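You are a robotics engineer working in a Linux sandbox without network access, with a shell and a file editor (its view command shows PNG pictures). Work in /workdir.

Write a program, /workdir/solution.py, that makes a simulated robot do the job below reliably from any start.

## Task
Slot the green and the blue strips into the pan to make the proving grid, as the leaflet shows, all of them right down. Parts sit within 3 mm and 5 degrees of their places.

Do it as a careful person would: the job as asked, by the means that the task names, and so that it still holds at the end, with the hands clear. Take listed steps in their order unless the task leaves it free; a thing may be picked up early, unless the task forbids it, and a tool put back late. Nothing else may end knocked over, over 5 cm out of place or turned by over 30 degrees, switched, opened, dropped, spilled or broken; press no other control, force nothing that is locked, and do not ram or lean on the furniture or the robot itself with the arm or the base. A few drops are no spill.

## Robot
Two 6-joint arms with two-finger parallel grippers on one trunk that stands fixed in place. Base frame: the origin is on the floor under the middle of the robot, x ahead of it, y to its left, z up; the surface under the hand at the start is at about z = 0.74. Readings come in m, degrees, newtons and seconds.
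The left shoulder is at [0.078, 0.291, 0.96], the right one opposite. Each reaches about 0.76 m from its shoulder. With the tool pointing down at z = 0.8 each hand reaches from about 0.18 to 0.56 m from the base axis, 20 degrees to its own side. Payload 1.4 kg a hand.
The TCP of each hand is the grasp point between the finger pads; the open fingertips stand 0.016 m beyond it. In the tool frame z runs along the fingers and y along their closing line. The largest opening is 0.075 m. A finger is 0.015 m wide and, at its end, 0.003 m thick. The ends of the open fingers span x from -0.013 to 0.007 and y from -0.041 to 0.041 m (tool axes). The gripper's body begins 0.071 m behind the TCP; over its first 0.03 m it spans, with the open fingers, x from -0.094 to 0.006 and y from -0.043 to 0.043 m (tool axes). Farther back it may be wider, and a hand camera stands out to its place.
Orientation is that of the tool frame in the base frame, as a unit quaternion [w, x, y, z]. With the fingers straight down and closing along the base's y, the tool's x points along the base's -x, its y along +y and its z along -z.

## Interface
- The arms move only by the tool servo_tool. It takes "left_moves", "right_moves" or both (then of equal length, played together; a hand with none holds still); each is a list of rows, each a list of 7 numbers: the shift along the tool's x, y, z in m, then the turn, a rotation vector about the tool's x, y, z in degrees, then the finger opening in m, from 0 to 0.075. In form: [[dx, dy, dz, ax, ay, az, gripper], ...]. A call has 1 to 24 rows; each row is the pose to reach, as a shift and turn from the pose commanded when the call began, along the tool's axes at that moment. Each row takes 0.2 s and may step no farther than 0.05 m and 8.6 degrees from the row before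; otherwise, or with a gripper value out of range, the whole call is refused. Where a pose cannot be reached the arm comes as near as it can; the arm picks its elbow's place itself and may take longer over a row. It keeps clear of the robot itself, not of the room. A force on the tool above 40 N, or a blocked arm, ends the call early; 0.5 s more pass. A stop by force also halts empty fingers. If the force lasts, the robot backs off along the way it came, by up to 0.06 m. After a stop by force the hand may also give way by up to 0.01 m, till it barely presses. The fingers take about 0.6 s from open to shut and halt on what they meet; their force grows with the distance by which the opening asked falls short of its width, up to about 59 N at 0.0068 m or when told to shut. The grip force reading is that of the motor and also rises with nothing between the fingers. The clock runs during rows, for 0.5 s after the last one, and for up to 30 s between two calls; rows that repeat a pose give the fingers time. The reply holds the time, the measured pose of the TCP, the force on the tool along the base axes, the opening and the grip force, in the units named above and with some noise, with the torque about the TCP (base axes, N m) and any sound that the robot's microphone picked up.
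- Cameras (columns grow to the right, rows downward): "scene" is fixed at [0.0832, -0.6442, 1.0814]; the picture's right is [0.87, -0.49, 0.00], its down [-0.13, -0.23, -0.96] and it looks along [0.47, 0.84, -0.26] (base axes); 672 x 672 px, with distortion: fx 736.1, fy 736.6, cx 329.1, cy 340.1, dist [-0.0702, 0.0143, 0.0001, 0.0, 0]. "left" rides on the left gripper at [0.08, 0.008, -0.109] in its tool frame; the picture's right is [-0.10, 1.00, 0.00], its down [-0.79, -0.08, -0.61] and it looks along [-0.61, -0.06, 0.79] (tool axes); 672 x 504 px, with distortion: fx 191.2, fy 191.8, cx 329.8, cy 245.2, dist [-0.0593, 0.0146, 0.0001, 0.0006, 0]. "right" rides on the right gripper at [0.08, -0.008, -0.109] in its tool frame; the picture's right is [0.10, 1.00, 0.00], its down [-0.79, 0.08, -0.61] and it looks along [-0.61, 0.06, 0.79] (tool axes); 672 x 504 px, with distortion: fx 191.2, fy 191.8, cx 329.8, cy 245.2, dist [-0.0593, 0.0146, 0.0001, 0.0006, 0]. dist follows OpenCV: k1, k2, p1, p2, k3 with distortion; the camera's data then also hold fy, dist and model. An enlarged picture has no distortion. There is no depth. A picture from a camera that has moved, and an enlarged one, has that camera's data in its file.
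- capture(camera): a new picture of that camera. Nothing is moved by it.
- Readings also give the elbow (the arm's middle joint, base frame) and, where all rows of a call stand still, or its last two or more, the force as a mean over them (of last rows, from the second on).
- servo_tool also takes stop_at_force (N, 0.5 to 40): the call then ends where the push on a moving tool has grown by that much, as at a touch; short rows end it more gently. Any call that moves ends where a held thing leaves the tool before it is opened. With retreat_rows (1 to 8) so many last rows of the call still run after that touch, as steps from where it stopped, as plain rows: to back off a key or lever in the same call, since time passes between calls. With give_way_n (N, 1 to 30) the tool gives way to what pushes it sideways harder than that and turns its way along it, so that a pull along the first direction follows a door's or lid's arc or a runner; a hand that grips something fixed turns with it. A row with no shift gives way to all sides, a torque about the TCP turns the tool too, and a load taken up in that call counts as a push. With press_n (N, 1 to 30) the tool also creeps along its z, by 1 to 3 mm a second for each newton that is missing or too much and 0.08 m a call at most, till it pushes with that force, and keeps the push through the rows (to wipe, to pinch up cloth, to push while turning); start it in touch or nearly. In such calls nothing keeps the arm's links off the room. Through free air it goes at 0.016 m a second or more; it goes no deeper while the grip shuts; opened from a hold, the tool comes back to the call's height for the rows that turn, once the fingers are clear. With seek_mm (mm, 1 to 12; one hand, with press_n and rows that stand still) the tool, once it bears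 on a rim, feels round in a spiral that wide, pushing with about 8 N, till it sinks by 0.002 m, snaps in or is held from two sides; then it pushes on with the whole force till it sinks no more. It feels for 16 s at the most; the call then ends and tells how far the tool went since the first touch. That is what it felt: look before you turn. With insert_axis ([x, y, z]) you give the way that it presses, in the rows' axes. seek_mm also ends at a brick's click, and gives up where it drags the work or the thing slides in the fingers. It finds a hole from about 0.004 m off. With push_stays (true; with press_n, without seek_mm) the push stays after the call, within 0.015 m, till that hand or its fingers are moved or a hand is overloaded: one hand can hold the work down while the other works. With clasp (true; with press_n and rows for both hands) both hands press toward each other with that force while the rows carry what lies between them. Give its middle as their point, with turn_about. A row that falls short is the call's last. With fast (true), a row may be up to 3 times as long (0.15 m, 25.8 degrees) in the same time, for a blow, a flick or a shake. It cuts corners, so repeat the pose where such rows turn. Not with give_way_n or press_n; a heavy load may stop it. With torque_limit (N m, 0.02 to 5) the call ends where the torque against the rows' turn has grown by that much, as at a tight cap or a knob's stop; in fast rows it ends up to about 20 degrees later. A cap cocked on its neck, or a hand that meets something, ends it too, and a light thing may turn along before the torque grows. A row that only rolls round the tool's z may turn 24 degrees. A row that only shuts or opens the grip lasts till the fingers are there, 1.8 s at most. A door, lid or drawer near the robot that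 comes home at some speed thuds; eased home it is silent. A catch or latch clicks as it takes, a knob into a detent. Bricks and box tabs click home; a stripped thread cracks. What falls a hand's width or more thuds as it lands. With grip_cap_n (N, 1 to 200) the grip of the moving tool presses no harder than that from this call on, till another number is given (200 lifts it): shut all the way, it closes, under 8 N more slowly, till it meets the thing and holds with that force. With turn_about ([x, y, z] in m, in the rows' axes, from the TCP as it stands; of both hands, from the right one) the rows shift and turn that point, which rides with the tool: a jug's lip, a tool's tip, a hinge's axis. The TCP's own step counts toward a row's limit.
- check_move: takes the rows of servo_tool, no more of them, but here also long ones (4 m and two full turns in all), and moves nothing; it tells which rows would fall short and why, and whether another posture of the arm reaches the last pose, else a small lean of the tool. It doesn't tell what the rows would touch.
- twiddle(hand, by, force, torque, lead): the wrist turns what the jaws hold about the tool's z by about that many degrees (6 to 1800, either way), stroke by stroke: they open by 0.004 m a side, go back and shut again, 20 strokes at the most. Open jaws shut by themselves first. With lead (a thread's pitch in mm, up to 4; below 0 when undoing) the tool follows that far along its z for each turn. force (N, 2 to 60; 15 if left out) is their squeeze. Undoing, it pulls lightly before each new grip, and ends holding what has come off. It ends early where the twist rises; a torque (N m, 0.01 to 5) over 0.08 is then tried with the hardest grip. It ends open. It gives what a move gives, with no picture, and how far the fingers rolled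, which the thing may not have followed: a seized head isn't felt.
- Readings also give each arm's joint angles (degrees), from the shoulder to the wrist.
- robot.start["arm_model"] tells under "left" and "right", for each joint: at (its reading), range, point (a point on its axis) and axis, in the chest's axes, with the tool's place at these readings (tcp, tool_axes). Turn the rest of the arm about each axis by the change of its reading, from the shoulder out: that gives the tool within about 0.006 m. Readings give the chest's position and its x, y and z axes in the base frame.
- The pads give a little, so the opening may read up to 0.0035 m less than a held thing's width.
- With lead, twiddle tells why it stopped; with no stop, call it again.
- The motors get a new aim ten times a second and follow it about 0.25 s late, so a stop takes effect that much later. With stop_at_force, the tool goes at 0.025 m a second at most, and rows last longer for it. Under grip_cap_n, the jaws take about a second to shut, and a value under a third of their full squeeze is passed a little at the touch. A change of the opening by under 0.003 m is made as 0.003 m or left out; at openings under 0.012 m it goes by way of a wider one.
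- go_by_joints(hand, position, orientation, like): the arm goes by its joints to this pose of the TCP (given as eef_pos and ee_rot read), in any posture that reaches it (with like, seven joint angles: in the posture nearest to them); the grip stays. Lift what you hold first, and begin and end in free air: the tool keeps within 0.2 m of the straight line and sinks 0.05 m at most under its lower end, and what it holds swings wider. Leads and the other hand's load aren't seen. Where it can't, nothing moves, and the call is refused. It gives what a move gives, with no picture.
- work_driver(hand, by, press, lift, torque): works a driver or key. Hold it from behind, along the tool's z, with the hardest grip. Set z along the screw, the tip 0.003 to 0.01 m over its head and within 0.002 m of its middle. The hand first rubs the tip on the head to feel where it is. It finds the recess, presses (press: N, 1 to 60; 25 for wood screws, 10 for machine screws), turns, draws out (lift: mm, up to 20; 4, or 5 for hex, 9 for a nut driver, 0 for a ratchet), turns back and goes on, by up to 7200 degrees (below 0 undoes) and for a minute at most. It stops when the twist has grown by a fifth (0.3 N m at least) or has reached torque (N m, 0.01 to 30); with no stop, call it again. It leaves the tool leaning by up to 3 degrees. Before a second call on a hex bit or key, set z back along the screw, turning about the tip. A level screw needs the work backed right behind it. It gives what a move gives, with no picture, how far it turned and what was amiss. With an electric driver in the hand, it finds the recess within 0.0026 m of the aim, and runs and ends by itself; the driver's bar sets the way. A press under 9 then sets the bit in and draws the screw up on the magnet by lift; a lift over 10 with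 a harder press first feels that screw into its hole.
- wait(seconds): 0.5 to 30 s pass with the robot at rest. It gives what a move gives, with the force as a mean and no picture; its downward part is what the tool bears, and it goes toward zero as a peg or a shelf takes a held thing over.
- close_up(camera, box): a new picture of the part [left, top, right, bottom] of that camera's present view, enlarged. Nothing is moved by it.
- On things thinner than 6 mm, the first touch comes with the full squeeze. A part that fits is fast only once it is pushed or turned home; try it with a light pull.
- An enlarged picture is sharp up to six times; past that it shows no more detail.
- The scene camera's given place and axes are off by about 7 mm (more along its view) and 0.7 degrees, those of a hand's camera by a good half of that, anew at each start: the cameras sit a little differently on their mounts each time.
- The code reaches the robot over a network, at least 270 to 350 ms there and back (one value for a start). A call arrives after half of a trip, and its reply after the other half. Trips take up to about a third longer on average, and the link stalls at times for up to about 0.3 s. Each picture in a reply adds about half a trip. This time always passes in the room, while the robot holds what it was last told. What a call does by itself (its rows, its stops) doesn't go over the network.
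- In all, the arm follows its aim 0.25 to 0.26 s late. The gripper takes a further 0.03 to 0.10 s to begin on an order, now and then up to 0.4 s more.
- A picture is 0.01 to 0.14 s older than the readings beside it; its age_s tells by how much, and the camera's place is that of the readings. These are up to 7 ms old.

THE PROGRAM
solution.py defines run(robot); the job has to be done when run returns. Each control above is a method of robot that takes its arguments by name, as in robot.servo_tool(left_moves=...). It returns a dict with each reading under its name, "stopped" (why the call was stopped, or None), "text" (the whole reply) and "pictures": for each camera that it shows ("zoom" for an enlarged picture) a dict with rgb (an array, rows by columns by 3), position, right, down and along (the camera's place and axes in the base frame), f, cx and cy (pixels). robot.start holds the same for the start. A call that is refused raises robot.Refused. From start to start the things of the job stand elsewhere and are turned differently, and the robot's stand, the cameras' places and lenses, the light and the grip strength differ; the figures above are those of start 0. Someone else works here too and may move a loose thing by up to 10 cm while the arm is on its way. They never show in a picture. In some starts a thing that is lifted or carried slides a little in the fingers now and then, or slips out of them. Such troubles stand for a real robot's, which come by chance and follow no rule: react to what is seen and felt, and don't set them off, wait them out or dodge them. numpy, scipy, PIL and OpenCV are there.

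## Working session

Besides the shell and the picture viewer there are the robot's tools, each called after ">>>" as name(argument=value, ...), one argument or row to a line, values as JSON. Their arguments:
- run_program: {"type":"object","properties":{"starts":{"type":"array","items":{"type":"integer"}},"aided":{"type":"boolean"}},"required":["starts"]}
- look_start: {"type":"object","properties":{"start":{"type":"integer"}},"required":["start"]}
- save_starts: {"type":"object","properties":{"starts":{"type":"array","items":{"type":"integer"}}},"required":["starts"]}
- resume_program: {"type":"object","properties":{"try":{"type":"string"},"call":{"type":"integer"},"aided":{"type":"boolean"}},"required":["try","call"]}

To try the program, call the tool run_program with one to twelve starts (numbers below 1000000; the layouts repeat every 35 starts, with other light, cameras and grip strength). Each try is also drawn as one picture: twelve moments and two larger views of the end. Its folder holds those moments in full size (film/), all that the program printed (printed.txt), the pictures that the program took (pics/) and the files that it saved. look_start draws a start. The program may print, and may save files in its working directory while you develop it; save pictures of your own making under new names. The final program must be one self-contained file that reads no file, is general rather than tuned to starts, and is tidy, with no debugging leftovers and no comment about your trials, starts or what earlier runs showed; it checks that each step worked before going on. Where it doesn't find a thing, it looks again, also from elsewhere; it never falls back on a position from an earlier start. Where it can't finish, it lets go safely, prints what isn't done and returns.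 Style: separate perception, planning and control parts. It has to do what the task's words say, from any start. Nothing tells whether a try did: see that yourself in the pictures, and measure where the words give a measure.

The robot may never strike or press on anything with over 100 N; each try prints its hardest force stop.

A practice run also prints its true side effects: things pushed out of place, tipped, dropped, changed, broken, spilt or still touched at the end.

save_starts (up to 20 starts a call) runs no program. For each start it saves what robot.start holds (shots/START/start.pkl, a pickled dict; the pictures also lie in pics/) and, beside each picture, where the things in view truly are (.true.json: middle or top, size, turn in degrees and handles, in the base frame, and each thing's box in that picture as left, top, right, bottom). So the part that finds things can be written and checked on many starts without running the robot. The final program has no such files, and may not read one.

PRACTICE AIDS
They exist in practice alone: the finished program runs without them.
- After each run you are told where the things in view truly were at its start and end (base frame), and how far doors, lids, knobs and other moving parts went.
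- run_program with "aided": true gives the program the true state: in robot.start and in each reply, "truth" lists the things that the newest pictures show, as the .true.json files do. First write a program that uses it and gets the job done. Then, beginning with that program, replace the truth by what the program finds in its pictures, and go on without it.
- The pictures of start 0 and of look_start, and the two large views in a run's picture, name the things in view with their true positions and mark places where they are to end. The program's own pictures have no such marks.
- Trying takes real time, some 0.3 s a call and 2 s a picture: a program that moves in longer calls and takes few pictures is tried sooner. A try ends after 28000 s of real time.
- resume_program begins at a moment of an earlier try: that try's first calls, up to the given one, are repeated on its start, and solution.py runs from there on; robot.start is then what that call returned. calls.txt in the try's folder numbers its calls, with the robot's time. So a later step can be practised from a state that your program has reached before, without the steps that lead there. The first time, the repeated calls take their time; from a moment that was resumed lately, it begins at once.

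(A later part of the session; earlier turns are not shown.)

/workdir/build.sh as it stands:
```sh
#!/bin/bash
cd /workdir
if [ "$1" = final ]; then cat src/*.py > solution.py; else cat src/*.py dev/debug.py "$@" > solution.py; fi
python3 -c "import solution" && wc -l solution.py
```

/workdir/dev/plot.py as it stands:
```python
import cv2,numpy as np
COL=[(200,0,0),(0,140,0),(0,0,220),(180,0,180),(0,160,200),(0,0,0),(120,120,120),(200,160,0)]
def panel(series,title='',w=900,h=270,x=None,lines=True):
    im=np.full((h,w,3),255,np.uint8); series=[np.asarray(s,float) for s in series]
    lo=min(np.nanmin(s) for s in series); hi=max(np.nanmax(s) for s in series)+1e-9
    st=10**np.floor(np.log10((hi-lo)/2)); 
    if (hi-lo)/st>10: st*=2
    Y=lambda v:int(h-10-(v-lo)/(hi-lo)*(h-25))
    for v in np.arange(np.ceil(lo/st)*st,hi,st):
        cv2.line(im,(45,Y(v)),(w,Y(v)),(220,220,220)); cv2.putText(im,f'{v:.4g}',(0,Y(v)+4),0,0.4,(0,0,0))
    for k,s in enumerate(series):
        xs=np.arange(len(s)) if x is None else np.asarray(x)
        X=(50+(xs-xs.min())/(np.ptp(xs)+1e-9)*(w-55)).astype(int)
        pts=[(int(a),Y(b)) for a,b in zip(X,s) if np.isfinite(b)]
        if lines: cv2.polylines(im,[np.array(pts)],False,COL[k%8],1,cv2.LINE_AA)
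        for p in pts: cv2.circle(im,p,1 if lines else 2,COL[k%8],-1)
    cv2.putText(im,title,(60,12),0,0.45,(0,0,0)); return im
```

```bash
cd /workdir && cat src/45_plan.py src/50_arm.py src/70_task.py
```

```text
# ======================================================================================
# Planning: grasps, moving the pan within reach, and a post for the watching hand
# ======================================================================================

GRIP_DEPTH = 8 * MM
GRIP_PLACE = {"green": 0.0, "blue": -23 * MM}
TILTS = np.array([10, 15, 20, 5, 0]) * DEG
ENTRY = {"green": PAN_RIM - SLOT_FLOOR, "blue": STRIP_HEIGHT}
CARRY_HEIGHT = 65 * MM
EASY_SLACK = 9 * DEG


def hand_pose(x, y, z, yaw=0.0, tilt=0.0):
    """Fingers down and closing across the direction yaw; with tilt they point out along that direction."""
    return shift(x, y, z) @ turn(z=yaw) @ turn(y=np.pi - tilt)


def grasp(colour, tilt):
    """The tool in the frame of a strip: on a green tooth, or where the fingers will stand in a cell."""
    return hand_pose(GRIP_PLACE[colour], 0, STRIP_HEIGHT - GRIP_DEPTH, tilt=tilt)


def facing(pose, arm):
    """A symmetric part's pose with its x pointing away from the arm's shoulder."""
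    away = pose[:2, 3] - arm.kinematics.pivots[0, :2]
    return pose if pose[:2, 0] @ away > 0 else pose @ turn(z=np.pi)


def seat(pan_pose, colour, slot):
    """Where a strip sits when it is right down."""
    across = turn(z=np.pi / 2 * (colour == "blue"))
    return pan_pose @ across @ shift(0, SLOTS[colour][slot], SLOT_FLOOR)


def best_grasp(arm, colour, places):
    """The grasp with which the arm handles a strip best at and above all places, and its slack."""
    best = None
    for tilt in TILTS:
        hold = grasp(colour, tilt)
        slack = arm.slack(*(shift(z=z) @ facing(place, arm) @ hold for place in places for z in (0, CARRY_HEIGHT)))
        if best is None or slack > best[1]:
            best = hold, slack
        if slack > EASY_SLACK + 6 * DEG:
            break
    return best


def pan_slack(pan_pose, workers):
    """The least slack with which the arms serve the outer slots of their colours."""
    return min(best_grasp(arm, colour, [seat(pan_pose, colour, slot)])[1]
               for colour, arm in workers.items() for slot in (0, -1))


def pan_clearance(pan_pose, bodies):
    """The gap, seen from above, between the pan and other parts."""
    gaps = [(np.abs(apply(inverse(pan_pose) @ body.pose, body.shape.points)[:, :2]) - PAN_HALF).max(1).min()
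            for body in bodies]
    return min(gaps, default=1.0)


def plan_haul(pan_pose, arms, workers, obstacles):
    """The pull on the inside of a wall that best brings the slots within reach: arm, opening, start, end."""
    options = []
    room = min(pan_clearance(pan_pose, obstacles) - 4 * MM, 15 * MM)
    for wall in range(4):
        square = pan_pose @ turn(z=wall * np.pi / 2)
        if square[0, 0] < -0.5:
            continue
        hook = square @ shift(16 * MM - PAN_INNER[wall % 2], 0, PAN_FLOOR + FINGERTIP[2] + 6 * MM)
        opening = WIDE_OPEN if wall % 2 else 0.036
        for veer, length in itertools.product(np.array([0, -12, 12]) * DEG, np.arange(0.02, 0.25, 0.02)):
            way = -(square @ turn(z=veer))[:3, 0]
            if min(pan_clearance(shift(*way * length * k / 4) @ pan_pose, obstacles) for k in range(1, 5)) < room:
                continue
            slack = min(pan_slack(shift(*way * length) @ pan_pose, workers), EASY_SLACK + 4 * DEG)
            options.append((slack - 0.1 * length - 0.02 * abs(veer), hook, way * (length + 10 * MM), opening))
    for _, hook, pull, opening in sorted(options, key=lambda option: -option[0]):
        for tilt, arm in itertools.product(np.array([0, 8, 16, 24]) * DEG, arms):
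            start, end = hook @ hand_pose(0, 0, 0, tilt=tilt), shift(*pull) @ hook @ hand_pose(0, 0, 0)
            if arm.slack(shift(z=CARRY_HEIGHT) @ start, start, end) > 4 * DEG:
                return arm, opening, start, end
    return None


def gripper_hulls(tool, opening, margin):
    """Point sets whose convex hulls cover a gripper."""
    hulls = [box_corners((-0.094, -0.043, -0.071), (0.002, 0.043, -0.101)),
             box_corners((-0.075, -0.031, -0.101), (-0.013, 0.031, -0.2))]
    for side in (-1, 1):
        rings = [box_corners((back - margin, side * (opening / 2 - margin), z + margin),
                             (front + margin, side * (opening / 2 + thickness + margin), z))
                 for z, back, front, thickness in FINGER_SECTIONS]
        hulls += [np.vstack(pair) for pair in zip(rings, rings[1:])]
    return [apply(tool, hull) for hull in hulls]


def arm_spheres(arm, goal):
    """Centres and radii of spheres that cover an arm from the elbow on."""
    tool, pivots, _ = arm.kinematics.chain(arm.kinematics.solve(goal))
    hand = apply(tool, [(0, 0, 0), (-0.02, 0, -0.04), (-0.044, 0, -0.085), (-0.044, 0, -0.16), (0.08, 0, -0.109)])
    return (np.vstack([hand, pivots[4], np.linspace(pivots[2], pivots[3], 5)]),
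            np.array([0.02, 0.04, 0.07, 0.05, 0.03] + [0.05] * 6))


def arm_gap(first, second):
    return (np.linalg.norm(first[0][:, None] - second[0], axis=2) - first[1][:, None] - second[1]).min()


def plan_post(watcher, lens, worker, pan, colour):
    """A pose from which the watcher's camera sees the pan and a strip's face while keeping off the worker."""
    seats = [facing(seat(pan.pose, colour, slot), worker) for slot in (0, -1)]
    tools = [place @ best_grasp(worker, colour, [place])[0] for place in seats]
    busy = [arm_spheres(worker, shift(z=z) @ tool) for tool in tools for z in (0, CARRY_HEIGHT)]
    points = SHAPES[colour].points
    ends = [points[side * points[:, 0] > 0.6 * HALF_LENGTH[colour]] for side in (-1, 1)]
    above, best = shift(z=ENTRY[colour]), (0, None)
    for x, aside, yaw, tilt in itertools.product(np.arange(0.26, 0.47, 0.05), np.arange(0.12, 0.33, 0.04),
                                                 (0, 25, 50), (10, 25)):
        post = hand_pose(x, pan.pose[1, 3] + watcher.side * aside, TABLE_Z + 0.14,
                         -watcher.side * yaw * DEG, tilt * DEG)
        if abs(post[1, 3]) > 0.3 or watcher.slack(post) < 5 * DEG:
            continue
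        spheres = arm_spheres(watcher, post)
        if min(arm_gap(spheres, other) for other in busy) < 0.035:
            continue
        lens.pose, scores = post @ watcher.mount, []
        for place, tool in zip(seats, tools):
            lens.hidden[:] = 0
            for hull in gripper_hulls(post, 0, 4 * MM) + gripper_hulls(above @ tool, 0, 4 * MM):
                lens.hide(hull)
            shown = [lens.shows(lens.project(apply(pose, part))).mean() for pose, part in
                     [(above @ place, ends[0]), (above @ place, ends[1]), (pan.pose, pan.shape.points)]]
            sight = lens.pose[:3, 3] - place[:3, 3]
            scores.append(np.prod(np.add(shown, 0.1)) * min(abs(unit(sight) @ place[:3, 1]), 0.6)
                          / np.linalg.norm(sight))
        best = max(best, (min(scores), post), key=lambda entry: entry[0])
    return best[1]


# ======================================================================================
# Control
# ======================================================================================

WIDE_OPEN = 0.075
DEAD_BAND = np.array([0.4, 1.1, -1.1, 0.9, 0.6, 0.6]) * DEG
FINGER_SECTIONS = np.array([(16, -2, 6, 3), (0, -13, 7, 7), (-30, -40, 5, 17), (-71, -94, 2, 28)]) * MM


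class Trouble(Exception):
    """A step did not work."""


class Arm:
    """Moves one hand. Goals are true poses: what the cameras tell of the readings' errors is allowed for."""

    def __init__(self, robot, hand):
        self.robot, self.hand, self.side = robot, hand, 1 if hand == "left" else -1
        self.kinematics = Kinematics(robot.start, hand)
        self.reading = robot.start
        self.command = self.read_pose()
        self.grip = WIDE_OPEN
        self.read_mount = inverse(self.command) @ View(robot.start["pictures"][hand]).read_pose
        self.mount = self.read_mount
        self.joint_error = np.zeros(6)
        self.residue = self.trim = np.eye(4)
        self.doubt = spread(12, 3)
        self.settled = False
        self.settles = 0

    def read_pose(self):
        axes = Rotation.from_quat(np.roll(self.reading[f"{self.hand}_ee_rot"], -1)).as_matrix()
        return frame(axes, self.reading[f"{self.hand}_eef_pos"])

    def angles(self):
        return np.array(self.reading[f"{self.hand}_joint angles"])[JOINTS] * DEG

    def opening(self):
        return self.reading[f"{self.hand}_opening"]

    def correction(self, angles, joint_error):
        return self.kinematics.pose(angles + joint_error) @ inverse(self.kinematics.pose(angles))

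    def pose(self):
        return self.correction(self.angles(), self.joint_error) @ self.read_pose() @ self.residue

    def seen_at(self, pose):
        """Take in where a picture shows the tool to be."""
        self.residue = self.residue @ inverse(self.pose()) @ pose
        if self.settled:
            self.trim = self.residue

    def angles_for(self, goal):
        angles = self.kinematics.solve(goal @ inverse(self.trim))
        return None if angles is None else angles - self.joint_error

    def slack(self, *goals):
        return min(self.kinematics.slack(self.angles_for(goal)) for goal in goals)

    def command_for(self, goal):
        angles = self.angles_for(goal)
        if angles is None:
            raise Trouble(f"the {self.hand} hand cannot reach {goal[:3, 3].round(3)}")
        return self.kinematics.pose(angles)

    def play(self, commands):
        """Send rows; a stop by force or by a lost load raises Trouble."""
        for first in range(0, len(commands), 24):
            batch = commands[first:first + 24]
            rows = [[*(offset(self.command, pose) / np.repeat([1, DEG], 3)).tolist(), self.grip] for pose in batch]
            self.reading = self.robot.servo_tool(**{f"{self.hand}_moves": rows})
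            self.command, self.settled = batch[-1], False
            if self.reading["stopped"]:
                self.command, self.settles = self.read_pose(), 0
                raise Trouble(f"the {self.hand} hand was stopped: {self.reading['stopped']}")

    @staticmethod
    def line(start, end, step, least=1):
        """Rows from start to end that keep within a step (m) and a like turn."""
        twist = offset(start, end)
        length = max(np.linalg.norm(twist[:3]), 0.25 * np.linalg.norm(twist[3:]))
        count = max(least, int(np.ceil(length / step)))
        return [start @ from_twist(twist * k / count) for k in range(1, count + 1)]

    def jiggled(self, commands, strengths):
        """The rows with each joint rocked across its friction, so that it follows small changes."""
        angles = self.angles()
        back = inverse(self.kinematics.pose(angles))
        return [pose @ back @ self.kinematics.pose(angles + DEAD_BAND * strength * (-1) ** k)
                for k, (pose, strength) in enumerate(zip(commands, strengths))] + [commands[-1]]

    def move(self, *goals, step=0.025):
        stops = [self.command] + [self.command_for(goal) for goal in goals]
        self.play([pose for start, end in zip(stops, stops[1:]) for pose in self.line(start, end, step)])

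    def settle(self, goal):
        """Come to rest exactly at a goal in free air, by a jiggle that dies away."""
        target = self.command_for(goal)
        if len(self.line(self.command, target, 0.005)) > 1:
            self.move(goal, step=0.015)
        self.play(self.jiggled([target] * 19, np.linspace(1.8, 0.4, 19)))
        self.settles += 1
        self.command = target @ from_twist(offset(target, self.read_pose()) / min(self.settles, 4))
        self.settled = True

    def ease(self, *goals, strength=1.0, step=1.5 * MM):
        """Move slowly and with a steady jiggle, as one works a part into its seat."""
        stops = [self.command] + [self.command_for(goal) for goal in goals]
        commands = [pose for start, end in zip(stops, stops[1:]) for pose in self.line(start, end, step, 2)]
        strengths = [strength] * len(commands) + [0.8 * strength, 0.5 * strength]
        self.play(self.jiggled(commands + commands[-1:] * 2, strengths))

        if opening != self.grip:
            self.grip = opening
            self.play([self.command] * 4)

    def haul(self, start, end):
        """Follow a line against a load; the command leads by as much as the soft joints give way."""
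        lead = np.zeros(6)
        for goal in self.line(start, end, 0.008) + [end] * 5:
            target = self.command_for(goal)
            self.play(self.line(self.command, target @ from_twist(lead), 0.008))
            lead = np.clip(lead + 0.6 * offset(self.read_pose(), target), -spread(80, 20), spread(80, 20))
        self.play(self.line(self.command, self.read_pose(), 0.008))


# ======================================================================================
# The job
# ======================================================================================

PICK_OPENING = 0.02


def end_errors(colour, error):
    """How far a strip's two ends are off, along, across and up, for a twist from where it should be."""
    ends = np.array([[-1, 0, 0], [1, 0, 0]]) * HALF_LENGTH[colour]
    return apply(from_twist(error), ends) - ends


class Job:
    def __init__(self, robot):
        self.arms = [Arm(robot, hand) for hand in HANDS]
        self.scene = Scene(robot, self.arms)
        self.workers = {}
        self.post = None

    def other(self, arm):
        return self.arms[arm is self.arms[0]]

    def park(self, arm):
        home = hand_pose(0.33, 0.3 * arm.side, TABLE_Z + 0.22, tilt=5 * DEG)
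        here = arm.pose()
        arm.move(shift(z=max(0, TABLE_Z + 0.11 - here[2, 3])) @ here, home, step=0.03)
        self.post = None

    def survey(self):
        scene, sightings, views = self.scene, [], []
        for arm in self.arms:
            self.park(arm)
        for arm in self.arms:
            tips, count = [], 0
            stations = [(0.45, 0.2, 0.27, 5, 15), (0.42, 0.05, 0.24, 30, 12), (0.43, 0.1, 0.2, 80, 10),
                        (0.35, 0.12, 0.28, 10, 10), (0.5, 0.22, 0.2, 0, 20), (0.33, 0.05, 0.22, 45, 5),
                        (0.47, 0.12, 0.2, 40, 20)]
            for x, y, z, yaw, tilt in stations:
                arm.settle(hand_pose(x, y * arm.side, TABLE_Z + z, -yaw * DEG * arm.side, tilt * DEG))
                tips.append(scene.picture(arm, apply(arm.pose(), box_corners((0, -0.05, -0.02), (0.012, 0.05, 0.025)))))
                view = scene.picture(arm)
                pan = scene.find_pan(view, arm.doubt)
                if pan is None:
                    continue
                scene.pan = scene.pan or pan
                if pan.pose[:3, 0] @ scene.pan.pose[:3, 0] < 0:
                    pan.pose = pan.pose @ turn(z=np.pi)
                sightings.append((arm, arm.angles(), arm.read_pose(), inverse(pan.pose) @ view.pose))
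                views.append(view)
                count += 1
                mount = camera_mount(tips, arm.read_mount, arm.opening())
                if count >= 3 and mount is not None:
                    arm.mount = mount
                    break
            else:
                raise Trouble("the pan was not found")
            self.park(arm)
        calibrate(sightings, scene.pan)
        for view, sighting in zip(views, sightings):
            view.pose = scene.pan.pose @ sighting[3]
            scene.find_strips(view)
        for colour in SLOTS:
            side = np.mean([strip.pose[1, 3] for strip in scene.standing(colour)])
            self.workers[colour] = self.arms[int(side < 0.05)]

    def locate_pan(self, arm, extra=None):
        scene = self.scene
        for _ in range(2):
            focus = scene.pan.corners() if extra is None else np.vstack([scene.pan.corners(), extra])
            view = scene.locate(arm, [scene.pan], focus)
            if view is not None:
                return view
            pan = scene.find_pan(scene.picture(arm), arm.doubt)
            if pan is None:
                break
            if pan.pose[:3, 0] @ scene.pan.pose[:3, 0] < 0:
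                pan.pose = pan.pose @ turn(z=np.pi)
            for strip in scene.seated():
                strip.pose = pan.pose @ inverse(scene.pan.pose) @ strip.pose
            scene.pan.pose = pan.pose
        raise Trouble("the pan is not in sight")

    def bring_pan_near(self):
        scene = self.scene
        for _ in range(5):
            if pan_slack(scene.pan.pose, self.workers) > EASY_SLACK:
                return
            before = scene.pan.pose
            arm, opening, start, end = plan_haul(before, self.arms, self.workers, scene.standing())
            arm.grip = opening
            arm.settle(shift(z=CARRY_HEIGHT) @ start)
            self.locate_pan(arm)
            if scene.pan.pose is before:
                arm.settle(shift(z=0.025) @ start)
                self.locate_pan(arm)
            if scene.pan.pose is before:
                arm.ease(start, step=3 * MM)
                arm.haul(start, end)
                arm.move(arm.pose() @ shift(-0.005, 0, -0.01), end @ shift(-0.01, 0, -CARRY_HEIGHT), end @ shift(-0.09, 0, -0.14))
                self.locate_pan(arm)
            self.park(arm)

    def pick(self, arm, strip, hold):
        scene = self.scene
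        strip.pose = facing(strip.pose, arm)
        arm.grip = PICK_OPENING
        arm.move(shift(z=CARRY_HEIGHT) @ strip.pose @ hold)
        arm.settle(shift(z=0.045) @ strip.pose @ hold)
        rack = [strip] + [s for s in scene.standing(strip.kind) if s is not strip]
        view = scene.locate(arm, [scene.pan] + scene.standing(), None)
        if view is None:
            view = self.locate_pan(arm, strip.corners())
        for s in rack:
            scene.measure(s, [view], spread([3, 2, 1], [1, 0.3, 1]))
        arm.ease(strip.pose @ hold, step=4 * MM)
        arm.set_grip(0.0)
        strip.holder, strip.in_tool = arm, inverse(arm.pose()) @ strip.pose
        twist = offset(inverse(hold), strip.in_tool) * [1, 0, 1, 0, 1, 0]
        strip.in_tool = inverse(hold) @ from_twist(twist)
        arm.ease(shift(z=0.02) @ strip.pose @ hold, strength=0.7, step=4 * MM)
        arm.move(shift(z=CARRY_HEIGHT) @ strip.pose @ hold, step=0.015)

    def watch(self, strip, slot, sigma):
        arm = self.workers[strip.kind]
        if strip.holder:
            strip.pose = arm.pose() @ strip.in_tool
        views = [self.locate_pan(a, strip.corners()) for a in (self.other(arm), arm)]
        if strip.holder:
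            strip.pose = arm.pose() @ strip.in_tool
        if not self.scene.measure(strip, views, sigma):
            raise Trouble("the strip is not in sight")
        if strip.holder:
            strip.in_tool = inverse(arm.pose()) @ strip.pose
        return offset(facing(seat(self.scene.pan.pose, strip.kind, slot), arm), strip.pose)

    def insert(self, arm, strip, slot):
        colour, scene = strip.kind, self.scene

        def at(height, along=0.0, pitch=0.0):
            return facing(seat(scene.pan.pose, colour, slot), arm) @ shift(along, 0, height) @ turn(y=pitch) @ inverse(strip.in_tool)

        tight = spread([1.5, 0.7, 1.5], [0.7, 1, 0.5])
        arm.move(at(CARRY_HEIGHT))
        arm.settle(at(ENTRY[colour] + 0.016))
        self.watch(strip, slot, spread([4, 1.5, 4], [1.5, 3, 1]))
        for _ in range(4):
            arm.settle(at(ENTRY[colour] + 0.006))
            error = self.watch(strip, slot, tight)
            if np.abs(end_errors(colour, error)[:, :2]).max() < 1.2 * MM:
                break
        arm.ease(at(ENTRY[colour] - 0.012))
        error = self.watch(strip, slot, tight)
        if colour == "blue":
            arm.ease(at(0.026, -0.002, 2 * DEG), at(0.018, -0.002, 2 * DEG), at(0.016, 0.004, 2 * DEG), at(0.008, 0.003))
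            error = self.watch(strip, slot, tight)
        arm.ease(at(-0.008))
        error = self.watch(strip, slot, tight)
        arm.ease(at(0))
        arm.set_grip(PICK_OPENING)
        strip.holder, strip.slot = None, slot
        arm.move(at(CARRY_HEIGHT), step=0.01)
        self.watch(strip, slot, tight)

    def do(self):
        self.survey()
        for colour in SLOTS:
            arm = self.workers[colour]
            for slot in range(len(SLOTS[colour])):
                self.bring_pan_near()
                scene = self.scene
                if self.post is None:
                    watcher = self.other(arm)
                    self.post = plan_post(watcher, scene.lenses[watcher], arm, scene.pan, colour)
                    watcher.grip = 0.0
                    watcher.settle(self.post)
                strip = min(scene.standing(colour), key=lambda s: abs(s.pose[1, 3] - scene.pan.pose[1, 3]))
                hold, _ = best_grasp(arm, colour, [strip.pose, seat(scene.pan.pose, colour, slot)])
                self.pick(arm, strip, hold)
                self.insert(arm, strip, slot)
            for arm in self.arms:
                self.park(arm)


def run(robot):
    Job(robot).do()
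```

```bash
cd /workdir && cat dev/debug.py dev/fits.py dev/lib.py dev/t1.py mos.py
```

```text
# ---- development instrumentation (not part of the final file) ----
import pickle as _pickle, time as _time, traceback as _tb, os as _os
np.set_printoptions(precision=1, suppress=True, linewidth=220)
_U = np.r_[[MM]*3, [DEG]*3]
_LOG, _N, _OUT = [], [0], []
def _p(*a):
    _OUT.append(f'[{_N[0]}] ' + ' '.join(str(x) for x in a))
_print = print
def print(*a):
    _p('SAYS', *a)
class _Spy:
    def __init__(s, robot):
        s.r = robot; s.start = robot.start; s.Refused = robot.Refused; s.t = 0; s.keep('start', {}, robot.start)
    def keep(s, name, kw, r):
        c = dict(r); c['pictures'] = {k: {a: b for a, b in p.items() if a != 'rgb'} for k, p in r.get('pictures', {}).items()}
        _LOG.append((name, kw, c))
    def __getattr__(s, name):
        def f(**kw):
            r = getattr(s.r, name)(**kw); _N[0] += 1; s.keep(name, kw, r); s.t = r.get('time_s', s.t)
            if r.get('stopped'): _p('STOPPED', r['stopped'])
            for k in r:
                if 'sound' in k or 'heard' in k: _p('SOUND', k, r[k])
            return r
        return f
def _draw(view, fit, text):
    im = np.ascontiguousarray(view.rgb[..., ::-1]).astype(np.uint8)
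    cv2.drawContours(im, cv2.findContours(view.hidden, cv2.RETR_LIST, cv2.CHAIN_APPROX_SIMPLE)[0], -1, (160, 0, 160))
    for m in fit.matches:
        if m.view is view:
            for p, h in zip(view.project(apply(m.body.pose, m.points)), m.hits()):
                cv2.circle(im, tuple(np.rint(p).astype(int)), 0, (0, 255, 255) if h else (0, 0, 255), -1)
    cv2.putText(im, text, (5, 18), 0, 0.55, (255, 255, 255), 3); cv2.putText(im, text, (5, 18), 0, 0.55, (0, 0, 0), 1)
    return im
_IMS = []
_bf = best_fit
def best_fit(views, bodies, scene, priors, *a, **k):
    t = _time.time(); before = priors[0].thing.pose
    fit = _bf(views, bodies, scene, priors, *a, **k)
    text = f'{bodies[0].kind}x{len(bodies)} sup {fit.support(bodies[0]):.2f} sc {fit.score():.2f} n {fit.samples()}'
    _p('   fit', type(priors[0].thing).__name__, text, 'moved', offset(before, priors[0].thing.pose) / _U, f'f={views[0].focal[0]:.0f} {_time.time()-t:.1f}s')
    for v in views: _IMS.append((_N[0], text, cv2.imencode('.jpg', _draw(v, fit, f'{_N[0]} {text}'), [cv2.IMWRITE_JPEG_QUALITY, 88])[1]))
    return fit
def _pp(P): return f'{P[:3,3]/MM} ypr {Rotation.from_matrix(P[:3,:3]).as_euler("ZYX",degrees=True)}'
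def _wrap(cls, name, after=None, before=None):
    if not hasattr(cls, name): return
    f = getattr(cls, name)
    def g(self, *a, **k):
        if before: before(self, *a, **k)
        r = f(self, *a, **k)
        if after: after(self, r, *a, **k)
        return r
    setattr(cls, name, g)
def _state(job, *a, **k):
    for arm in job.arms: _p(arm.hand, 'dq', arm.joint_error / DEG, 'mount', to_twist(arm.mount @ inverse(arm.read_mount)) / _U)
    for b in job.scene.bodies(): _p(b.kind, _pp(b.pose))
_wrap(Job, 'survey', _state)
_wrap(Job, 'watch', lambda j, r, strip, *a, **k: _p('WATCH', strip.kind, r / _U, 'ends', end_errors(strip.kind, r)[:, 1:].T.ravel() / MM, 'tool', _pp(inverse(strip.in_tool)) if strip.holder else None, 'F', j.workers[strip.kind].reading[j.workers[strip.kind].hand + '_wrist_force']))
_wrap(Job, 'pick', lambda j, r, arm, strip, *a, **k: _p('PICKED', strip.kind, _pp(strip.pose), 'opening', arm.opening(), arm.reading[arm.hand + '_finger_force']))
_wrap(Arm, 'haul', lambda arm, r, s, e: _p('HAULED', arm.hand, _pp(s), _pp(e), 'at', _pp(arm.pose())))
_wrap(Scene, 'find_pan', lambda sc, r, *a, **k: _p('FIND_PAN', r and _pp(r.pose)))
_plan_post = plan_post
def plan_post(*a):
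    r = _plan_post(*a); _p('POST', None if r is None else _pp(r)); return r
_run = run
def run(robot):
    spy = _Spy(robot); t = _time.process_time()
    try: _run(spy)
    except Exception: _p('CRASH', _tb.format_exc())
    _p('END robot time', spy.t, 'cpu', round(_time.process_time() - t))
    _pickle.dump(_LOG, open('log.pkl', 'wb')); _pickle.dump(_IMS, open('fits.pkl', 'wb')); open('trace.txt', 'w').write('\n'.join(_OUT) + '\n')
    _print('\n'.join(l[:200] for l in _OUT if 'SAYS' in l or 'CRASH' in l or 'END' in l)[-900:])
import sys,pickle,cv2
sys.path.insert(0,'/workdir')
from mos import mosaic
I=pickle.load(open(f'/workdir/runs/{sys.argv[1]}/fits.pkl','rb'))
sel=[]
for a in sys.argv[3:]:
    n,_,k=a.partition(':'); sel+=[cv2.imdecode(i[2],1) for i in I if i[0]==int(n) and k in i[1]][-(2 if k else 9):]
mosaic(sel,min(len(sel),3 if len(sel) in (3,5,6,9) else 4 if len(sel)>4 else 2),'/workdir/view/a.png',float(sys.argv[2]))
import glob,sys,pickle,time,json
sys.path.insert(0,'/workdir'); sys.path.insert(0,'/workdir/dev')
for f in sorted(glob.glob('/workdir/src/*.py')): exec(compile(open(f).read(),f,'exec'),globals())
from mos import mosaic
from plot import panel
np.set_printoptions(precision=2,suppress=True,linewidth=200)
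U=np.r_[[MM]*3,[DEG]*3]
def draw(view,fit=None,k=1,bodies=(),text=''):
    im=np.ascontiguousarray(view.rgb[...,::-1]).astype(np.uint8); im[view.hidden>0]=im[view.hidden>0]//2+np.array([50,0,50],np.uint8)
    im=cv2.resize(im,None,fx=k,fy=k,interpolation=cv2.INTER_CUBIC)
    ms=[m for m in fit.matches if m.view is view] if fit else [EdgeMatch(view,b,bodies,3) for b in bodies]
    for m in ms:
        if not len(m.points): continue
        for p,h in zip(view.project(apply(m.body.pose,m.points)),m.hits()):
            cv2.circle(im,tuple(np.rint((p+0.5)*k-0.5).astype(int)),0 if k<2 else 1,(0,255,255) if h else (0,0,255),-1)
    cv2.putText(im,text,(5,18),0,0.55,(255,255,255),2); cv2.putText(im,text,(5,18),0,0.55,(0,0,0),1)
    return im
def true_bodies(things):
    out=[]
    for t in things:
        for k in SHAPES:
            if k in t['name'].split(): out.append(Body(k,shift(t['centre'][0],t['centre'][1],t['foot_top_z'][0])@turn(z=t['yaw']*DEG)))
    return out
from lib import *
class R: pass
for s in [0,3,6,10,15,18,24,29,31,33,16]:
    r=R(); r.start=pickle.load(open(f'shots/{s}/start.pkl','rb')); r.capture=lambda camera:r.start
    arms=[Arm(r,h) for h in HANDS]; sc=Scene(r,arms); t=time.time()
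    v=sc.picture(arms[0]); p=sc.find_pan(v,arms[0].doubt)
    th={}
    for c in ['scene','left','right']:
        for x in json.load(open(f'shots/{s}/pics/000_{c}.true.json'))['things']: th[tuple(x['centre'])]=x
    B=true_bodies(th.values()); pan=[b for b in B if b.kind=='pan'][0]; t1=time.time()-t
    W={'green':arms[0],'blue':arms[1]}; t=time.time(); sl=pan_slack(pan.pose,W)/DEG
    h=plan_haul(pan.pose,arms,W,[b for b in B if b is not pan]); t2=time.time()-t
    print(s,p and offset(pan.pose,p.pose)/U,round(t1,1),'slack',round(sl,1),h and (h[0].hand,h[2][:3,3]*1000,(h[3]-h[2])[:3,3]*1000),round(t2,1))
    if sl<9: pan.pose=shift(*(h[3]-h[2])[:3,3])@pan.pose
    t=time.time()
    for c,w in W.items():
        o=arms[w is arms[0]]; P=plan_post(o,sc.lenses[o],w,pan,c); print('   post',c,P[:3,3],Rotation.from_matrix(P[:3,:3]).as_euler('ZYX',degrees=True),round(time.time()-t,1))
import cv2,numpy as np,sys
def mosaic(ims,cols,out=None,scale=1.0):
    ims=[cv2.imread(i) if isinstance(i,str) else i for i in ims]
    h=max(i.shape[0] for i in ims); w=max(i.shape[1] for i in ims)
    rows=(len(ims)+cols-1)//cols
    M=np.zeros((rows*h,cols*w,3),np.uint8)
    for k,i in enumerate(ims):
        M[(k//cols)*h:(k//cols)*h+i.shape[0],(k%cols)*w:(k%cols)*w+i.shape[1]]=i
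    if scale!=1: M=cv2.resize(M,None,fx=scale,fy=scale,interpolation=cv2.INTER_AREA if scale<1 else cv2.INTER_CUBIC)
    if out: cv2.imwrite(out,M)
    return M
if __name__=='__main__':
    mosaic(sys.argv[3:],int(sys.argv[1]),'view/m.png',float(sys.argv[2]))
```

```bash
cd /workdir && ./build.sh
```

```text
1213 solution.py
```

>>> run_program(
  starts=[0],
  aided=true,
)

```text
start 0: the program ran to its end; ended at 221 s after 106 calls; force stops 0; side effects: grid long1 is still touched; picture: runs/010_start0/film.png
truly, at the start (base frame, m): slotted pan middle [0.436, 0.055, 0.754], turned -9.0 degrees; long green strip middle [0.49, 0.21, 0.764], turned 0.0 degrees; long green strip middle [0.49, 0.246, 0.764], turned 0.0 degrees; long green strip middle [0.49, 0.282, 0.764], turned 0.0 degrees; short blue strip middle [0.49, -0.11, 0.764], turned 0.0 degrees; short blue strip middle [0.49, -0.146, 0.764], turned 0.0 degrees; short blue strip middle [0.49, -0.182, 0.764], turned 0.0 degrees; short blue strip middle [0.49, -0.218, 0.764], turned 0.0 degrees; small crock middle [0.535, -0.42, 0.812], turned 180.0 degrees; red knob middle [0.51, 0.425, 0.755], turned -90.0 degrees
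truly, at the end (base frame, m): slotted pan middle [0.399, 0.059, 0.754], turned -8.0 degrees; long green strip middle [0.406, 0.1, 0.767], turned -8.0 degrees; long green strip middle [0.361, 0.063, 0.782], turned -8.0 degrees; long green strip middle [0.49, 0.282, 0.764], turned 0.0 degrees; short blue strip middle [0.49, -0.11, 0.764], turned 0.0 degrees; short blue strip middle [0.49, -0.146, 0.764], turned 0.0 degrees; short blue strip middle [0.49, -0.182, 0.764], turned 0.0 degrees; short blue strip middle [0.49, -0.218, 0.764], turned 0.0 degrees; small crock middle [0.535, -0.42, 0.812], turned 180.0 degrees; proving grid leaflet middle [0.778, 0.085, 0.873], turned -82.0 degrees; red knob middle [0.51, 0.425, 0.755], turned -90.0 degrees; brass screw cap middle [0.455, 0.495, 0.747], turned -90.0 degrees
[106] CRASH Traceback (most recent call last):
  File "solution.py", line 1209, in run
    try: _run(spy)
         ~~~~^^^^^
  File "solution.py", line 1140, in run
    Job(robot).do()
    ~~~~~~~~~~~
[106] END robot time 219.6 cpu 9
```

```bash
cd /workdir && cat runs/010_start0/trace.txt | cut -c1-230
```

```text
[6]    fit View panx1 sup 0.90 sc 0.65 n 941 moved [ 0.   1.3 -1.  -0.8 -0.1 -0.2] f=191 0.0s
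[6] FIND_PAN [440.8  56.  740. ] ypr [173.8  -0.   -0. ]
[10]    fit View panx1 sup 0.92 sc 0.70 n 1085 moved [ 0.   0.1 -0.1 -0.7  0.1  0.1] f=191 0.0s
[10] FIND_PAN [436.   61.4 740. ] ypr [173.7  -0.   -0. ]
[14]    fit View panx1 sup 0.92 sc 0.67 n 1031 moved [-0.   0.2 -0.2 -0.6  0.8  0.8] f=191 0.0s
[14] FIND_PAN [438.5  62.  740. ] ypr [173.6  -0.   -0. ]
[19]    fit View panx1 sup 0.90 sc 0.69 n 1026 moved [-0.1  2.1 -1.7  2.1 -0.1 -0.2] f=191 0.0s
[19] FIND_PAN [432.9  57.8 740. ] ypr [171.4   0.   -0. ]
[23]    fit View panx1 sup 0.91 sc 0.71 n 997 moved [-0.   1.1 -0.9  2.6 -0.3 -0.4] f=191 0.0s
[23] FIND_PAN [429.8  59.4 740. ] ypr [171.5   0.   -0. ]
[27]    fit View panx1 sup 0.90 sc 0.65 n 717 moved [ 0.   0.7 -0.7  1.7  1.2  1.2] f=191 0.0s
[27] FIND_PAN [430.4  57.4 740. ] ypr [171.7   0.   -0. ]
[28]    fit Strip greenx1 sup 0.69 sc 0.37 n 320 moved [ 4.6  1.7 -0.2  0.  -0.  -0.8] f=191 0.0s
[28]    fit Strip greenx1 sup 0.59 sc 0.32 n 310 moved [ 2.8 -1.6 -0.2 -2.7  0.   0. ] f=191 0.0s
[28]    fit Strip greenx1 sup 0.57 sc 0.32 n 313 moved [2.6 0.3 0.  0.8 0.  0.2] f=191 0.0s
[28]    fit Strip greenx1 sup 0.64 sc 0.37 n 280 moved [-9.   1.8 -0.1 -0.1 -0.1 -0.2] f=191 0.0s
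[28]    fit Strip bluex1 sup 0.47 sc 0.21 n 271 moved [ 4.3  1.7 -0.3 -0.  -0.  -0.4] f=191 0.0s
[28]    fit Strip bluex1 sup 0.54 sc 0.27 n 266 moved [ 4.3  1.8  0.2 -0.1  0.  -0.2] f=191 0.0s
[28]    fit Strip bluex1 sup 0.60 sc 0.30 n 238 moved [-1.3 -2.3 -0.1 -2.6  0.   0.4] f=191 0.0s
[28]    fit Strip bluex1 sup 0.88 sc 0.39 n 161 moved [ 1.7 -0.   0.1 -0.1  0.  -0.6] f=191 0.0s
[28] left dq [ 1.1 -0.  -0.1 -1.  -0.5 -1.9] mount [-3.2 -0.4 -0.9 -0.   0.2  0.1]
[28] right dq [-1.   0.7 -0.6  2.   0.4  0. ] mount [ 0.7 -1.4 -0.6 -0.1  0.3  0. ]
[28] pan [435.9  49.2 740. ] ypr [170.5  -0.   -0. ]
[28] green [495.4 275.3 743.8] ypr [179.2  -0.    0. ]
[28] green [497.2 241.5 743.8] ypr [179.2   0.   -2.7]
[28] green [496.9 202.3 744. ] ypr [179.2   0.    0.8]
[28] green [534.5 239.  743.9] ypr [179.3  -0.1  -0.1]
[28] blue [ 488.7 -116.4  743.7] ypr [178.9  -0.   -0. ]
[28] blue [ 488.7 -152.6  744.2] ypr [179.1   0.   -0.1]
[28] blue [ 490.3 -186.1  743.9] ypr [179.2   0.   -2.6]
[28] blue [ 481.3 -224.5  744.1] ypr [179.4   0.   -0.1]
[31]    fit View panx1 sup 0.85 sc 0.59 n 625 moved [ 1.8  1.3  2.1  0.2 -0.2 -0.2] f=479 0.0s
[34]    fit View panx1 sup 0.86 sc 0.57 n 489 moved [ 0.5 -0.1 -0.   0.   0.1 -0.1] f=429 0.0s
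[48] HAULED left [348.2  63.9 768. ] ypr [170.5  -0.  180. ] [298.9  72.1 768. ] ypr [170.5  -0.  180. ] at [302.4  67.8 770.2] ypr [ 170.7    1.1 -179.3]
[50]    fit View panx1 sup 0.59 sc 0.43 n 822 moved [ 0.  -5.3 -4.1 -0.2 -0.4  0.6] f=479 0.3s
[51]    fit View panx1 sup 0.90 sc 0.71 n 999 moved [-0.   0.1 -0.1 -0.2  0.   0. ] f=191 0.0s
[51] FIND_PAN [401.1  55.8 740. ] ypr [171.3  -0.    0. ]
[52]    fit View panx1 sup 0.90 sc 0.70 n 1002 moved [ 0.3 -0.3 -0.1 -0.2 -0.  -0. ] f=409 0.1s
[53] POST [ 310.  -144.2  880. ] ypr [180.  25. 180.]
[59]    fit View panx9 sup 0.86 sc 0.49 n 1627 moved [ 1.8 -1.9  0.5 -0.4 -0.3  0. ] f=191 0.4s
[59]    fit Strip greenx1 sup 0.64 sc 0.37 n 285 moved [-2.4 -0.5 -0.2 -2.5 -0.1 -0.2] f=191 0.1s
[59]    fit Strip greenx1 sup 0.83 sc 0.45 n 305 moved [-0.4 -0.1 -0.4 -0.   0.  -0. ] f=191 0.0s
[59]    fit Strip greenx1 sup 0.74 sc 0.30 n 97 moved [ 1.5  0.  -0.2  0.   0.  -0.1] f=191 0.0s
[59]    fit Strip greenx1 sup 0.61 sc 0.28 n 169 moved [-1.6 -0.1  0.   0.1 -0.  -0.2] f=191 0.1s
[63] PICKED green [494.4 201.8 743.8] ypr [-1.  -0.1 -3.3] opening 0.003 58.7
[67]    fit View panx1 sup 0.91 sc 0.62 n 670 moved [-0.6 -1.4  2.7 -0.1  0.1 -0.6] f=441 0.0s
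[68]    fit View panx1 sup 0.92 sc 0.66 n 927 moved [-0.1  2.3 -0.4  0.7  0.5  0. ] f=281 0.0s
[68]    fit Strip greenx1 sup 0.85 sc 0.50 n 421 moved [-0.3 -0.2 -0.8 -0.1 -0.3  0.4] f=441 0.0s
[68] WATCH green [-1.   1.7 35.7  0.3  0.5  0.6] ends [ 0.4  2.9 36.7 34.7] tool [ 2.7  0.1 36.9] ypr [179.6  10.3 179.9] F [1.0, -0.7, -0.3]
[71]    fit View panx1 sup 0.83 sc 0.56 n 584 moved [ 0.1  0.1  0.   0.  -0.  -0. ] f=434 0.0s
[72]    fit View panx1 sup 0.92 sc 0.66 n 913 moved [ 0.5 -0.1 -0.2  0.  -0.  -0.1] f=276 0.0s
[72]    fit Strip greenx1 sup 0.85 sc 0.55 n 426 moved [-0.  -0.  -0.1 -0.1 -0.   0. ] f=434 0.0s
[72] WATCH green [-0.5  0.4 25.3 -0.1  0.1 -0.2] ends [ 0.7  0.1 25.6 25.1] tool [ 2.7  0.1 37. ] ypr [179.6  10.2 179.9] F [0.7, -0.2, -0.8]
[74]    fit View panx1 sup 0.90 sc 0.60 n 525 moved [-0.2 -0.1 -0.  -0.   0.   0. ] f=434 0.0s
[75]    fit View panx1 sup 0.91 sc 0.66 n 887 moved [ 0.   0.2 -0.2 -0.1 -0.1  0.1] f=267 0.0s
[75]    fit Strip greenx1 sup 0.84 sc 0.55 n 423 moved [-0.   0.1  0.2  0.1  0.  -0. ] f=434 0.0s
[75] WATCH green [ 0.9 -0.2 18.7  0.2 -0.4  0. ] ends [-0.3 -0.2 17.9 19.5] tool [ 2.7  0.1 36.8] ypr [179.6  10.3 180. ] F [-1.7, 0.4, 2.2]
[77]    fit View panx1 sup 0.86 sc 0.58 n 563 moved [-1.   0.2  0.1  0.1  0.2  0.1] f=434 0.0s
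[78]    fit View panx1 sup 0.92 sc 0.66 n 871 moved [-0.6  0.3 -0.1  0.1  0.1  0.1] f=256 0.0s
[78]    fit Strip greenx1 sup 0.82 sc 0.49 n 399 moved [ 0.9  0.1  0.2  0.  -1.8 -0. ] f=434 0.0s
[78] WATCH green [ 0.2 -0.1  4.3  0.1 -1.9 -0.1] ends [ 0.1 -0.3  0.6  8. ] tool [ 3.   0.  36.5] ypr [ 179.6    8.4 -180. ] F [0.4, 0.3, 2.6]
[82]    fit View panx1 sup 0.87 sc 0.59 n 631 moved [ 0.2  0.1  0.1 -0.  -0.  -0. ] f=435 0.0s
[83]    fit View panx1 sup 0.92 sc 0.67 n 946 moved [ 0.5 -0.6  0.5 -0.  -0.1 -0.1] f=315 0.0s
[83]    fit Strip greenx1 sup 0.77 sc 0.49 n 620 moved [-0.1 -0.1 -4.  -0.   2.  -0. ] f=435 0.0s
[83] WATCH green [ 0.2 -0.1  0.3  0.   0.1 -0.1] ends [ 0.1 -0.4  0.5  0.2] tool None F [0.7, 1.7, -0.3]
[87]    fit View panx8 sup 0.85 sc 0.42 n 1037 moved [-0.7 -1.8  0.6 -0.4 -0.3  0.1] f=191 0.3s
[87]    fit Strip greenx1 sup 0.45 sc 0.23 n 191 moved [ 0.6 -0.3 -0.3 -0.4  0.  -0.2] f=191 0.1s
[87]    fit Strip greenx1 sup 0.65 sc 0.34 n 226 moved [ 0.1  0.  -0.5  0.1 -0.  -0.1] f=191 0.1s
[87]    fit Strip greenx1 sup 0.61 sc 0.26 n 132 moved [ 0.7  0.2 -0.1  0.3  0.  -0.1] f=191 0.1s
[91] PICKED green [536.1 239.  743.9] ypr [-0.9  0.1 -0. ] opening 0.003 59.6
[95]    fit View panx1 sup 0.82 sc 0.53 n 491 moved [ 1.2 -0.5 -0.2 -0.1 -0.2 -0.1] f=435 0.0s
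[96]    fit View panx1 sup 0.95 sc 0.68 n 882 moved [ 0.5  1.7 -0.6  0.4  0.5  0. ] f=259 0.0s
[96]    fit Strip greenx1 sup 0.61 sc 0.36 n 420 moved [ 0.7 -0.2 -1.6 -0.1 -0.4  0.4] f=435 0.3s
[96] WATCH green [ 1.3  2.  36.2  0.4  0.   0.7] ends [ 0.6  3.3 36.3 36.2] tool [ 0.2  0.1 37.2] ypr [179.6  10.  179.9] F [-0.2, -0.5, 0.2]
[99]    fit View panx1 sup 0.82 sc 0.53 n 532 moved [-1.2  0.1  0.1  0.1  0.2  0.2] f=434 0.0s
[100]    fit View panx1 sup 0.92 sc 0.67 n 866 moved [ 0.1  0.3 -0.2  0.1  0.   0.1] f=240 0.0s
[100]    fit Strip greenx1 sup 0.62 sc 0.40 n 421 moved [-0.1  0.   0.4  0.   0.  -0. ] f=434 0.2s
[100] WATCH green [-0.1  0.4 26.3 -0.   0.1  0.1] ends [ 0.1  0.6 26.4 26.1] tool [ 0.3  0.1 36.8] ypr [179.6  10.1 179.9] F [0.5, 0.1, -0.4]
[102]    fit View panx1 sup 0.82 sc 0.53 n 555 moved [ 0.1  0.3 -0.1  0.  -0.  -0. ] f=435 0.0s
[103]    fit View panx1 sup 0.92 sc 0.66 n 825 moved [ 0.5  0.6  0.1 -0.  -0.1 -0.2] f=219 0.0s
[103]    fit Strip greenx1 sup 0.61 sc 0.38 n 424 moved [-0.   0.   0.1  0.   0.1 -0. ] f=435 0.1s
[103] WATCH green [ 2.5 -1.5 22.3 -0.6 -0.4 -0.4] ends [-0.8 -2.2 21.6 23.1] tool [ 0.2  0.1 36.8] ypr [179.6  10.1 179.9] F [-0.6, 0.7, 2.2]
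[105]    fit View panx1 sup 0.82 sc 0.53 n 545 moved [-0. -0.  0. -0.  0.  0.] f=435 0.0s
[106]    fit View panx1 sup 0.92 sc 0.66 n 780 moved [ 0.3  0.2  0.2 -0.   0.  -0. ] f=187 0.0s
[106]    fit Strip greenx1 sup 0.41 sc 0.24 n 407 moved [-2.3 -0.1  0.6  0.1  3.2  0.1] f=435 0.1s
[106] CRASH Traceback (most recent call last):
  File "solution.py", line 1209, in run
    try: _run(spy)
         ~~~~^^^^^
  File "solution.py", line 1140, in run
    Job(robot).do()
    ~~~~~~~~~~~~~^^
  File "solution.py", line 1134, in do
    self.insert(arm, strip, slot)
    ~~~~~~~~~~~^^^^^^^^^^^^^^^^^^
  File "solution.py", line 1112, in insert
    error = self.watch(strip, slot, tight)
  File "solution.py", line 1191, in g
    r = f(self, *a, **k)
  File "solution.py", line 1086, in watch
    raise Trouble("the strip is not in sight")
<run_path>.Trouble: the strip is not in sight

[106] END robot time 219.6 cpu 9
```

View /workdir/runs/010_start0/film.png

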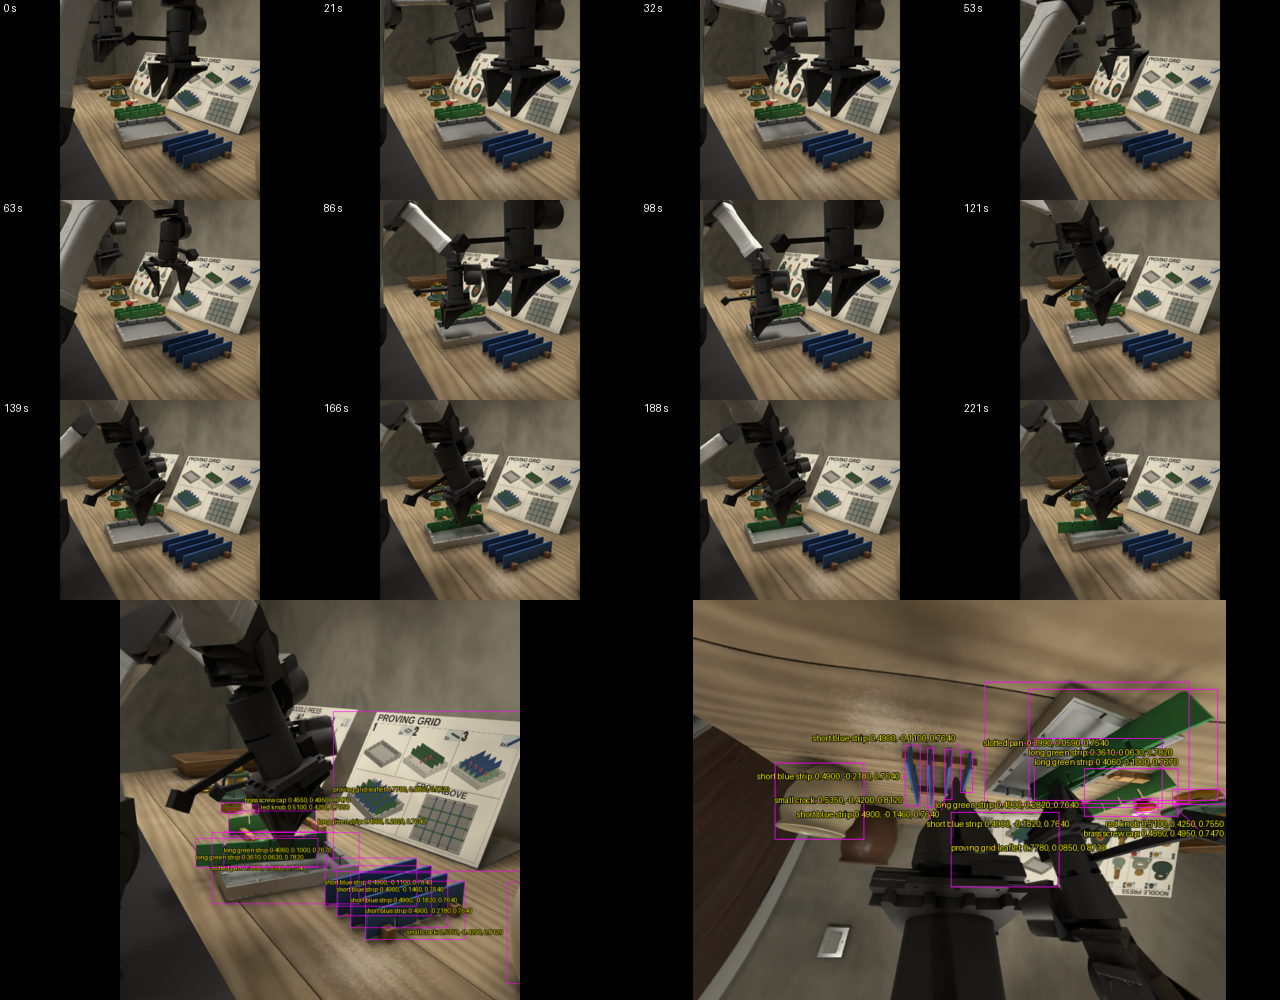

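```bash
cd /workdir && python3 dev/fits.py 010_start0 1 59:pan 72:green 78:green 87:pan
```

```text
(no output)
```

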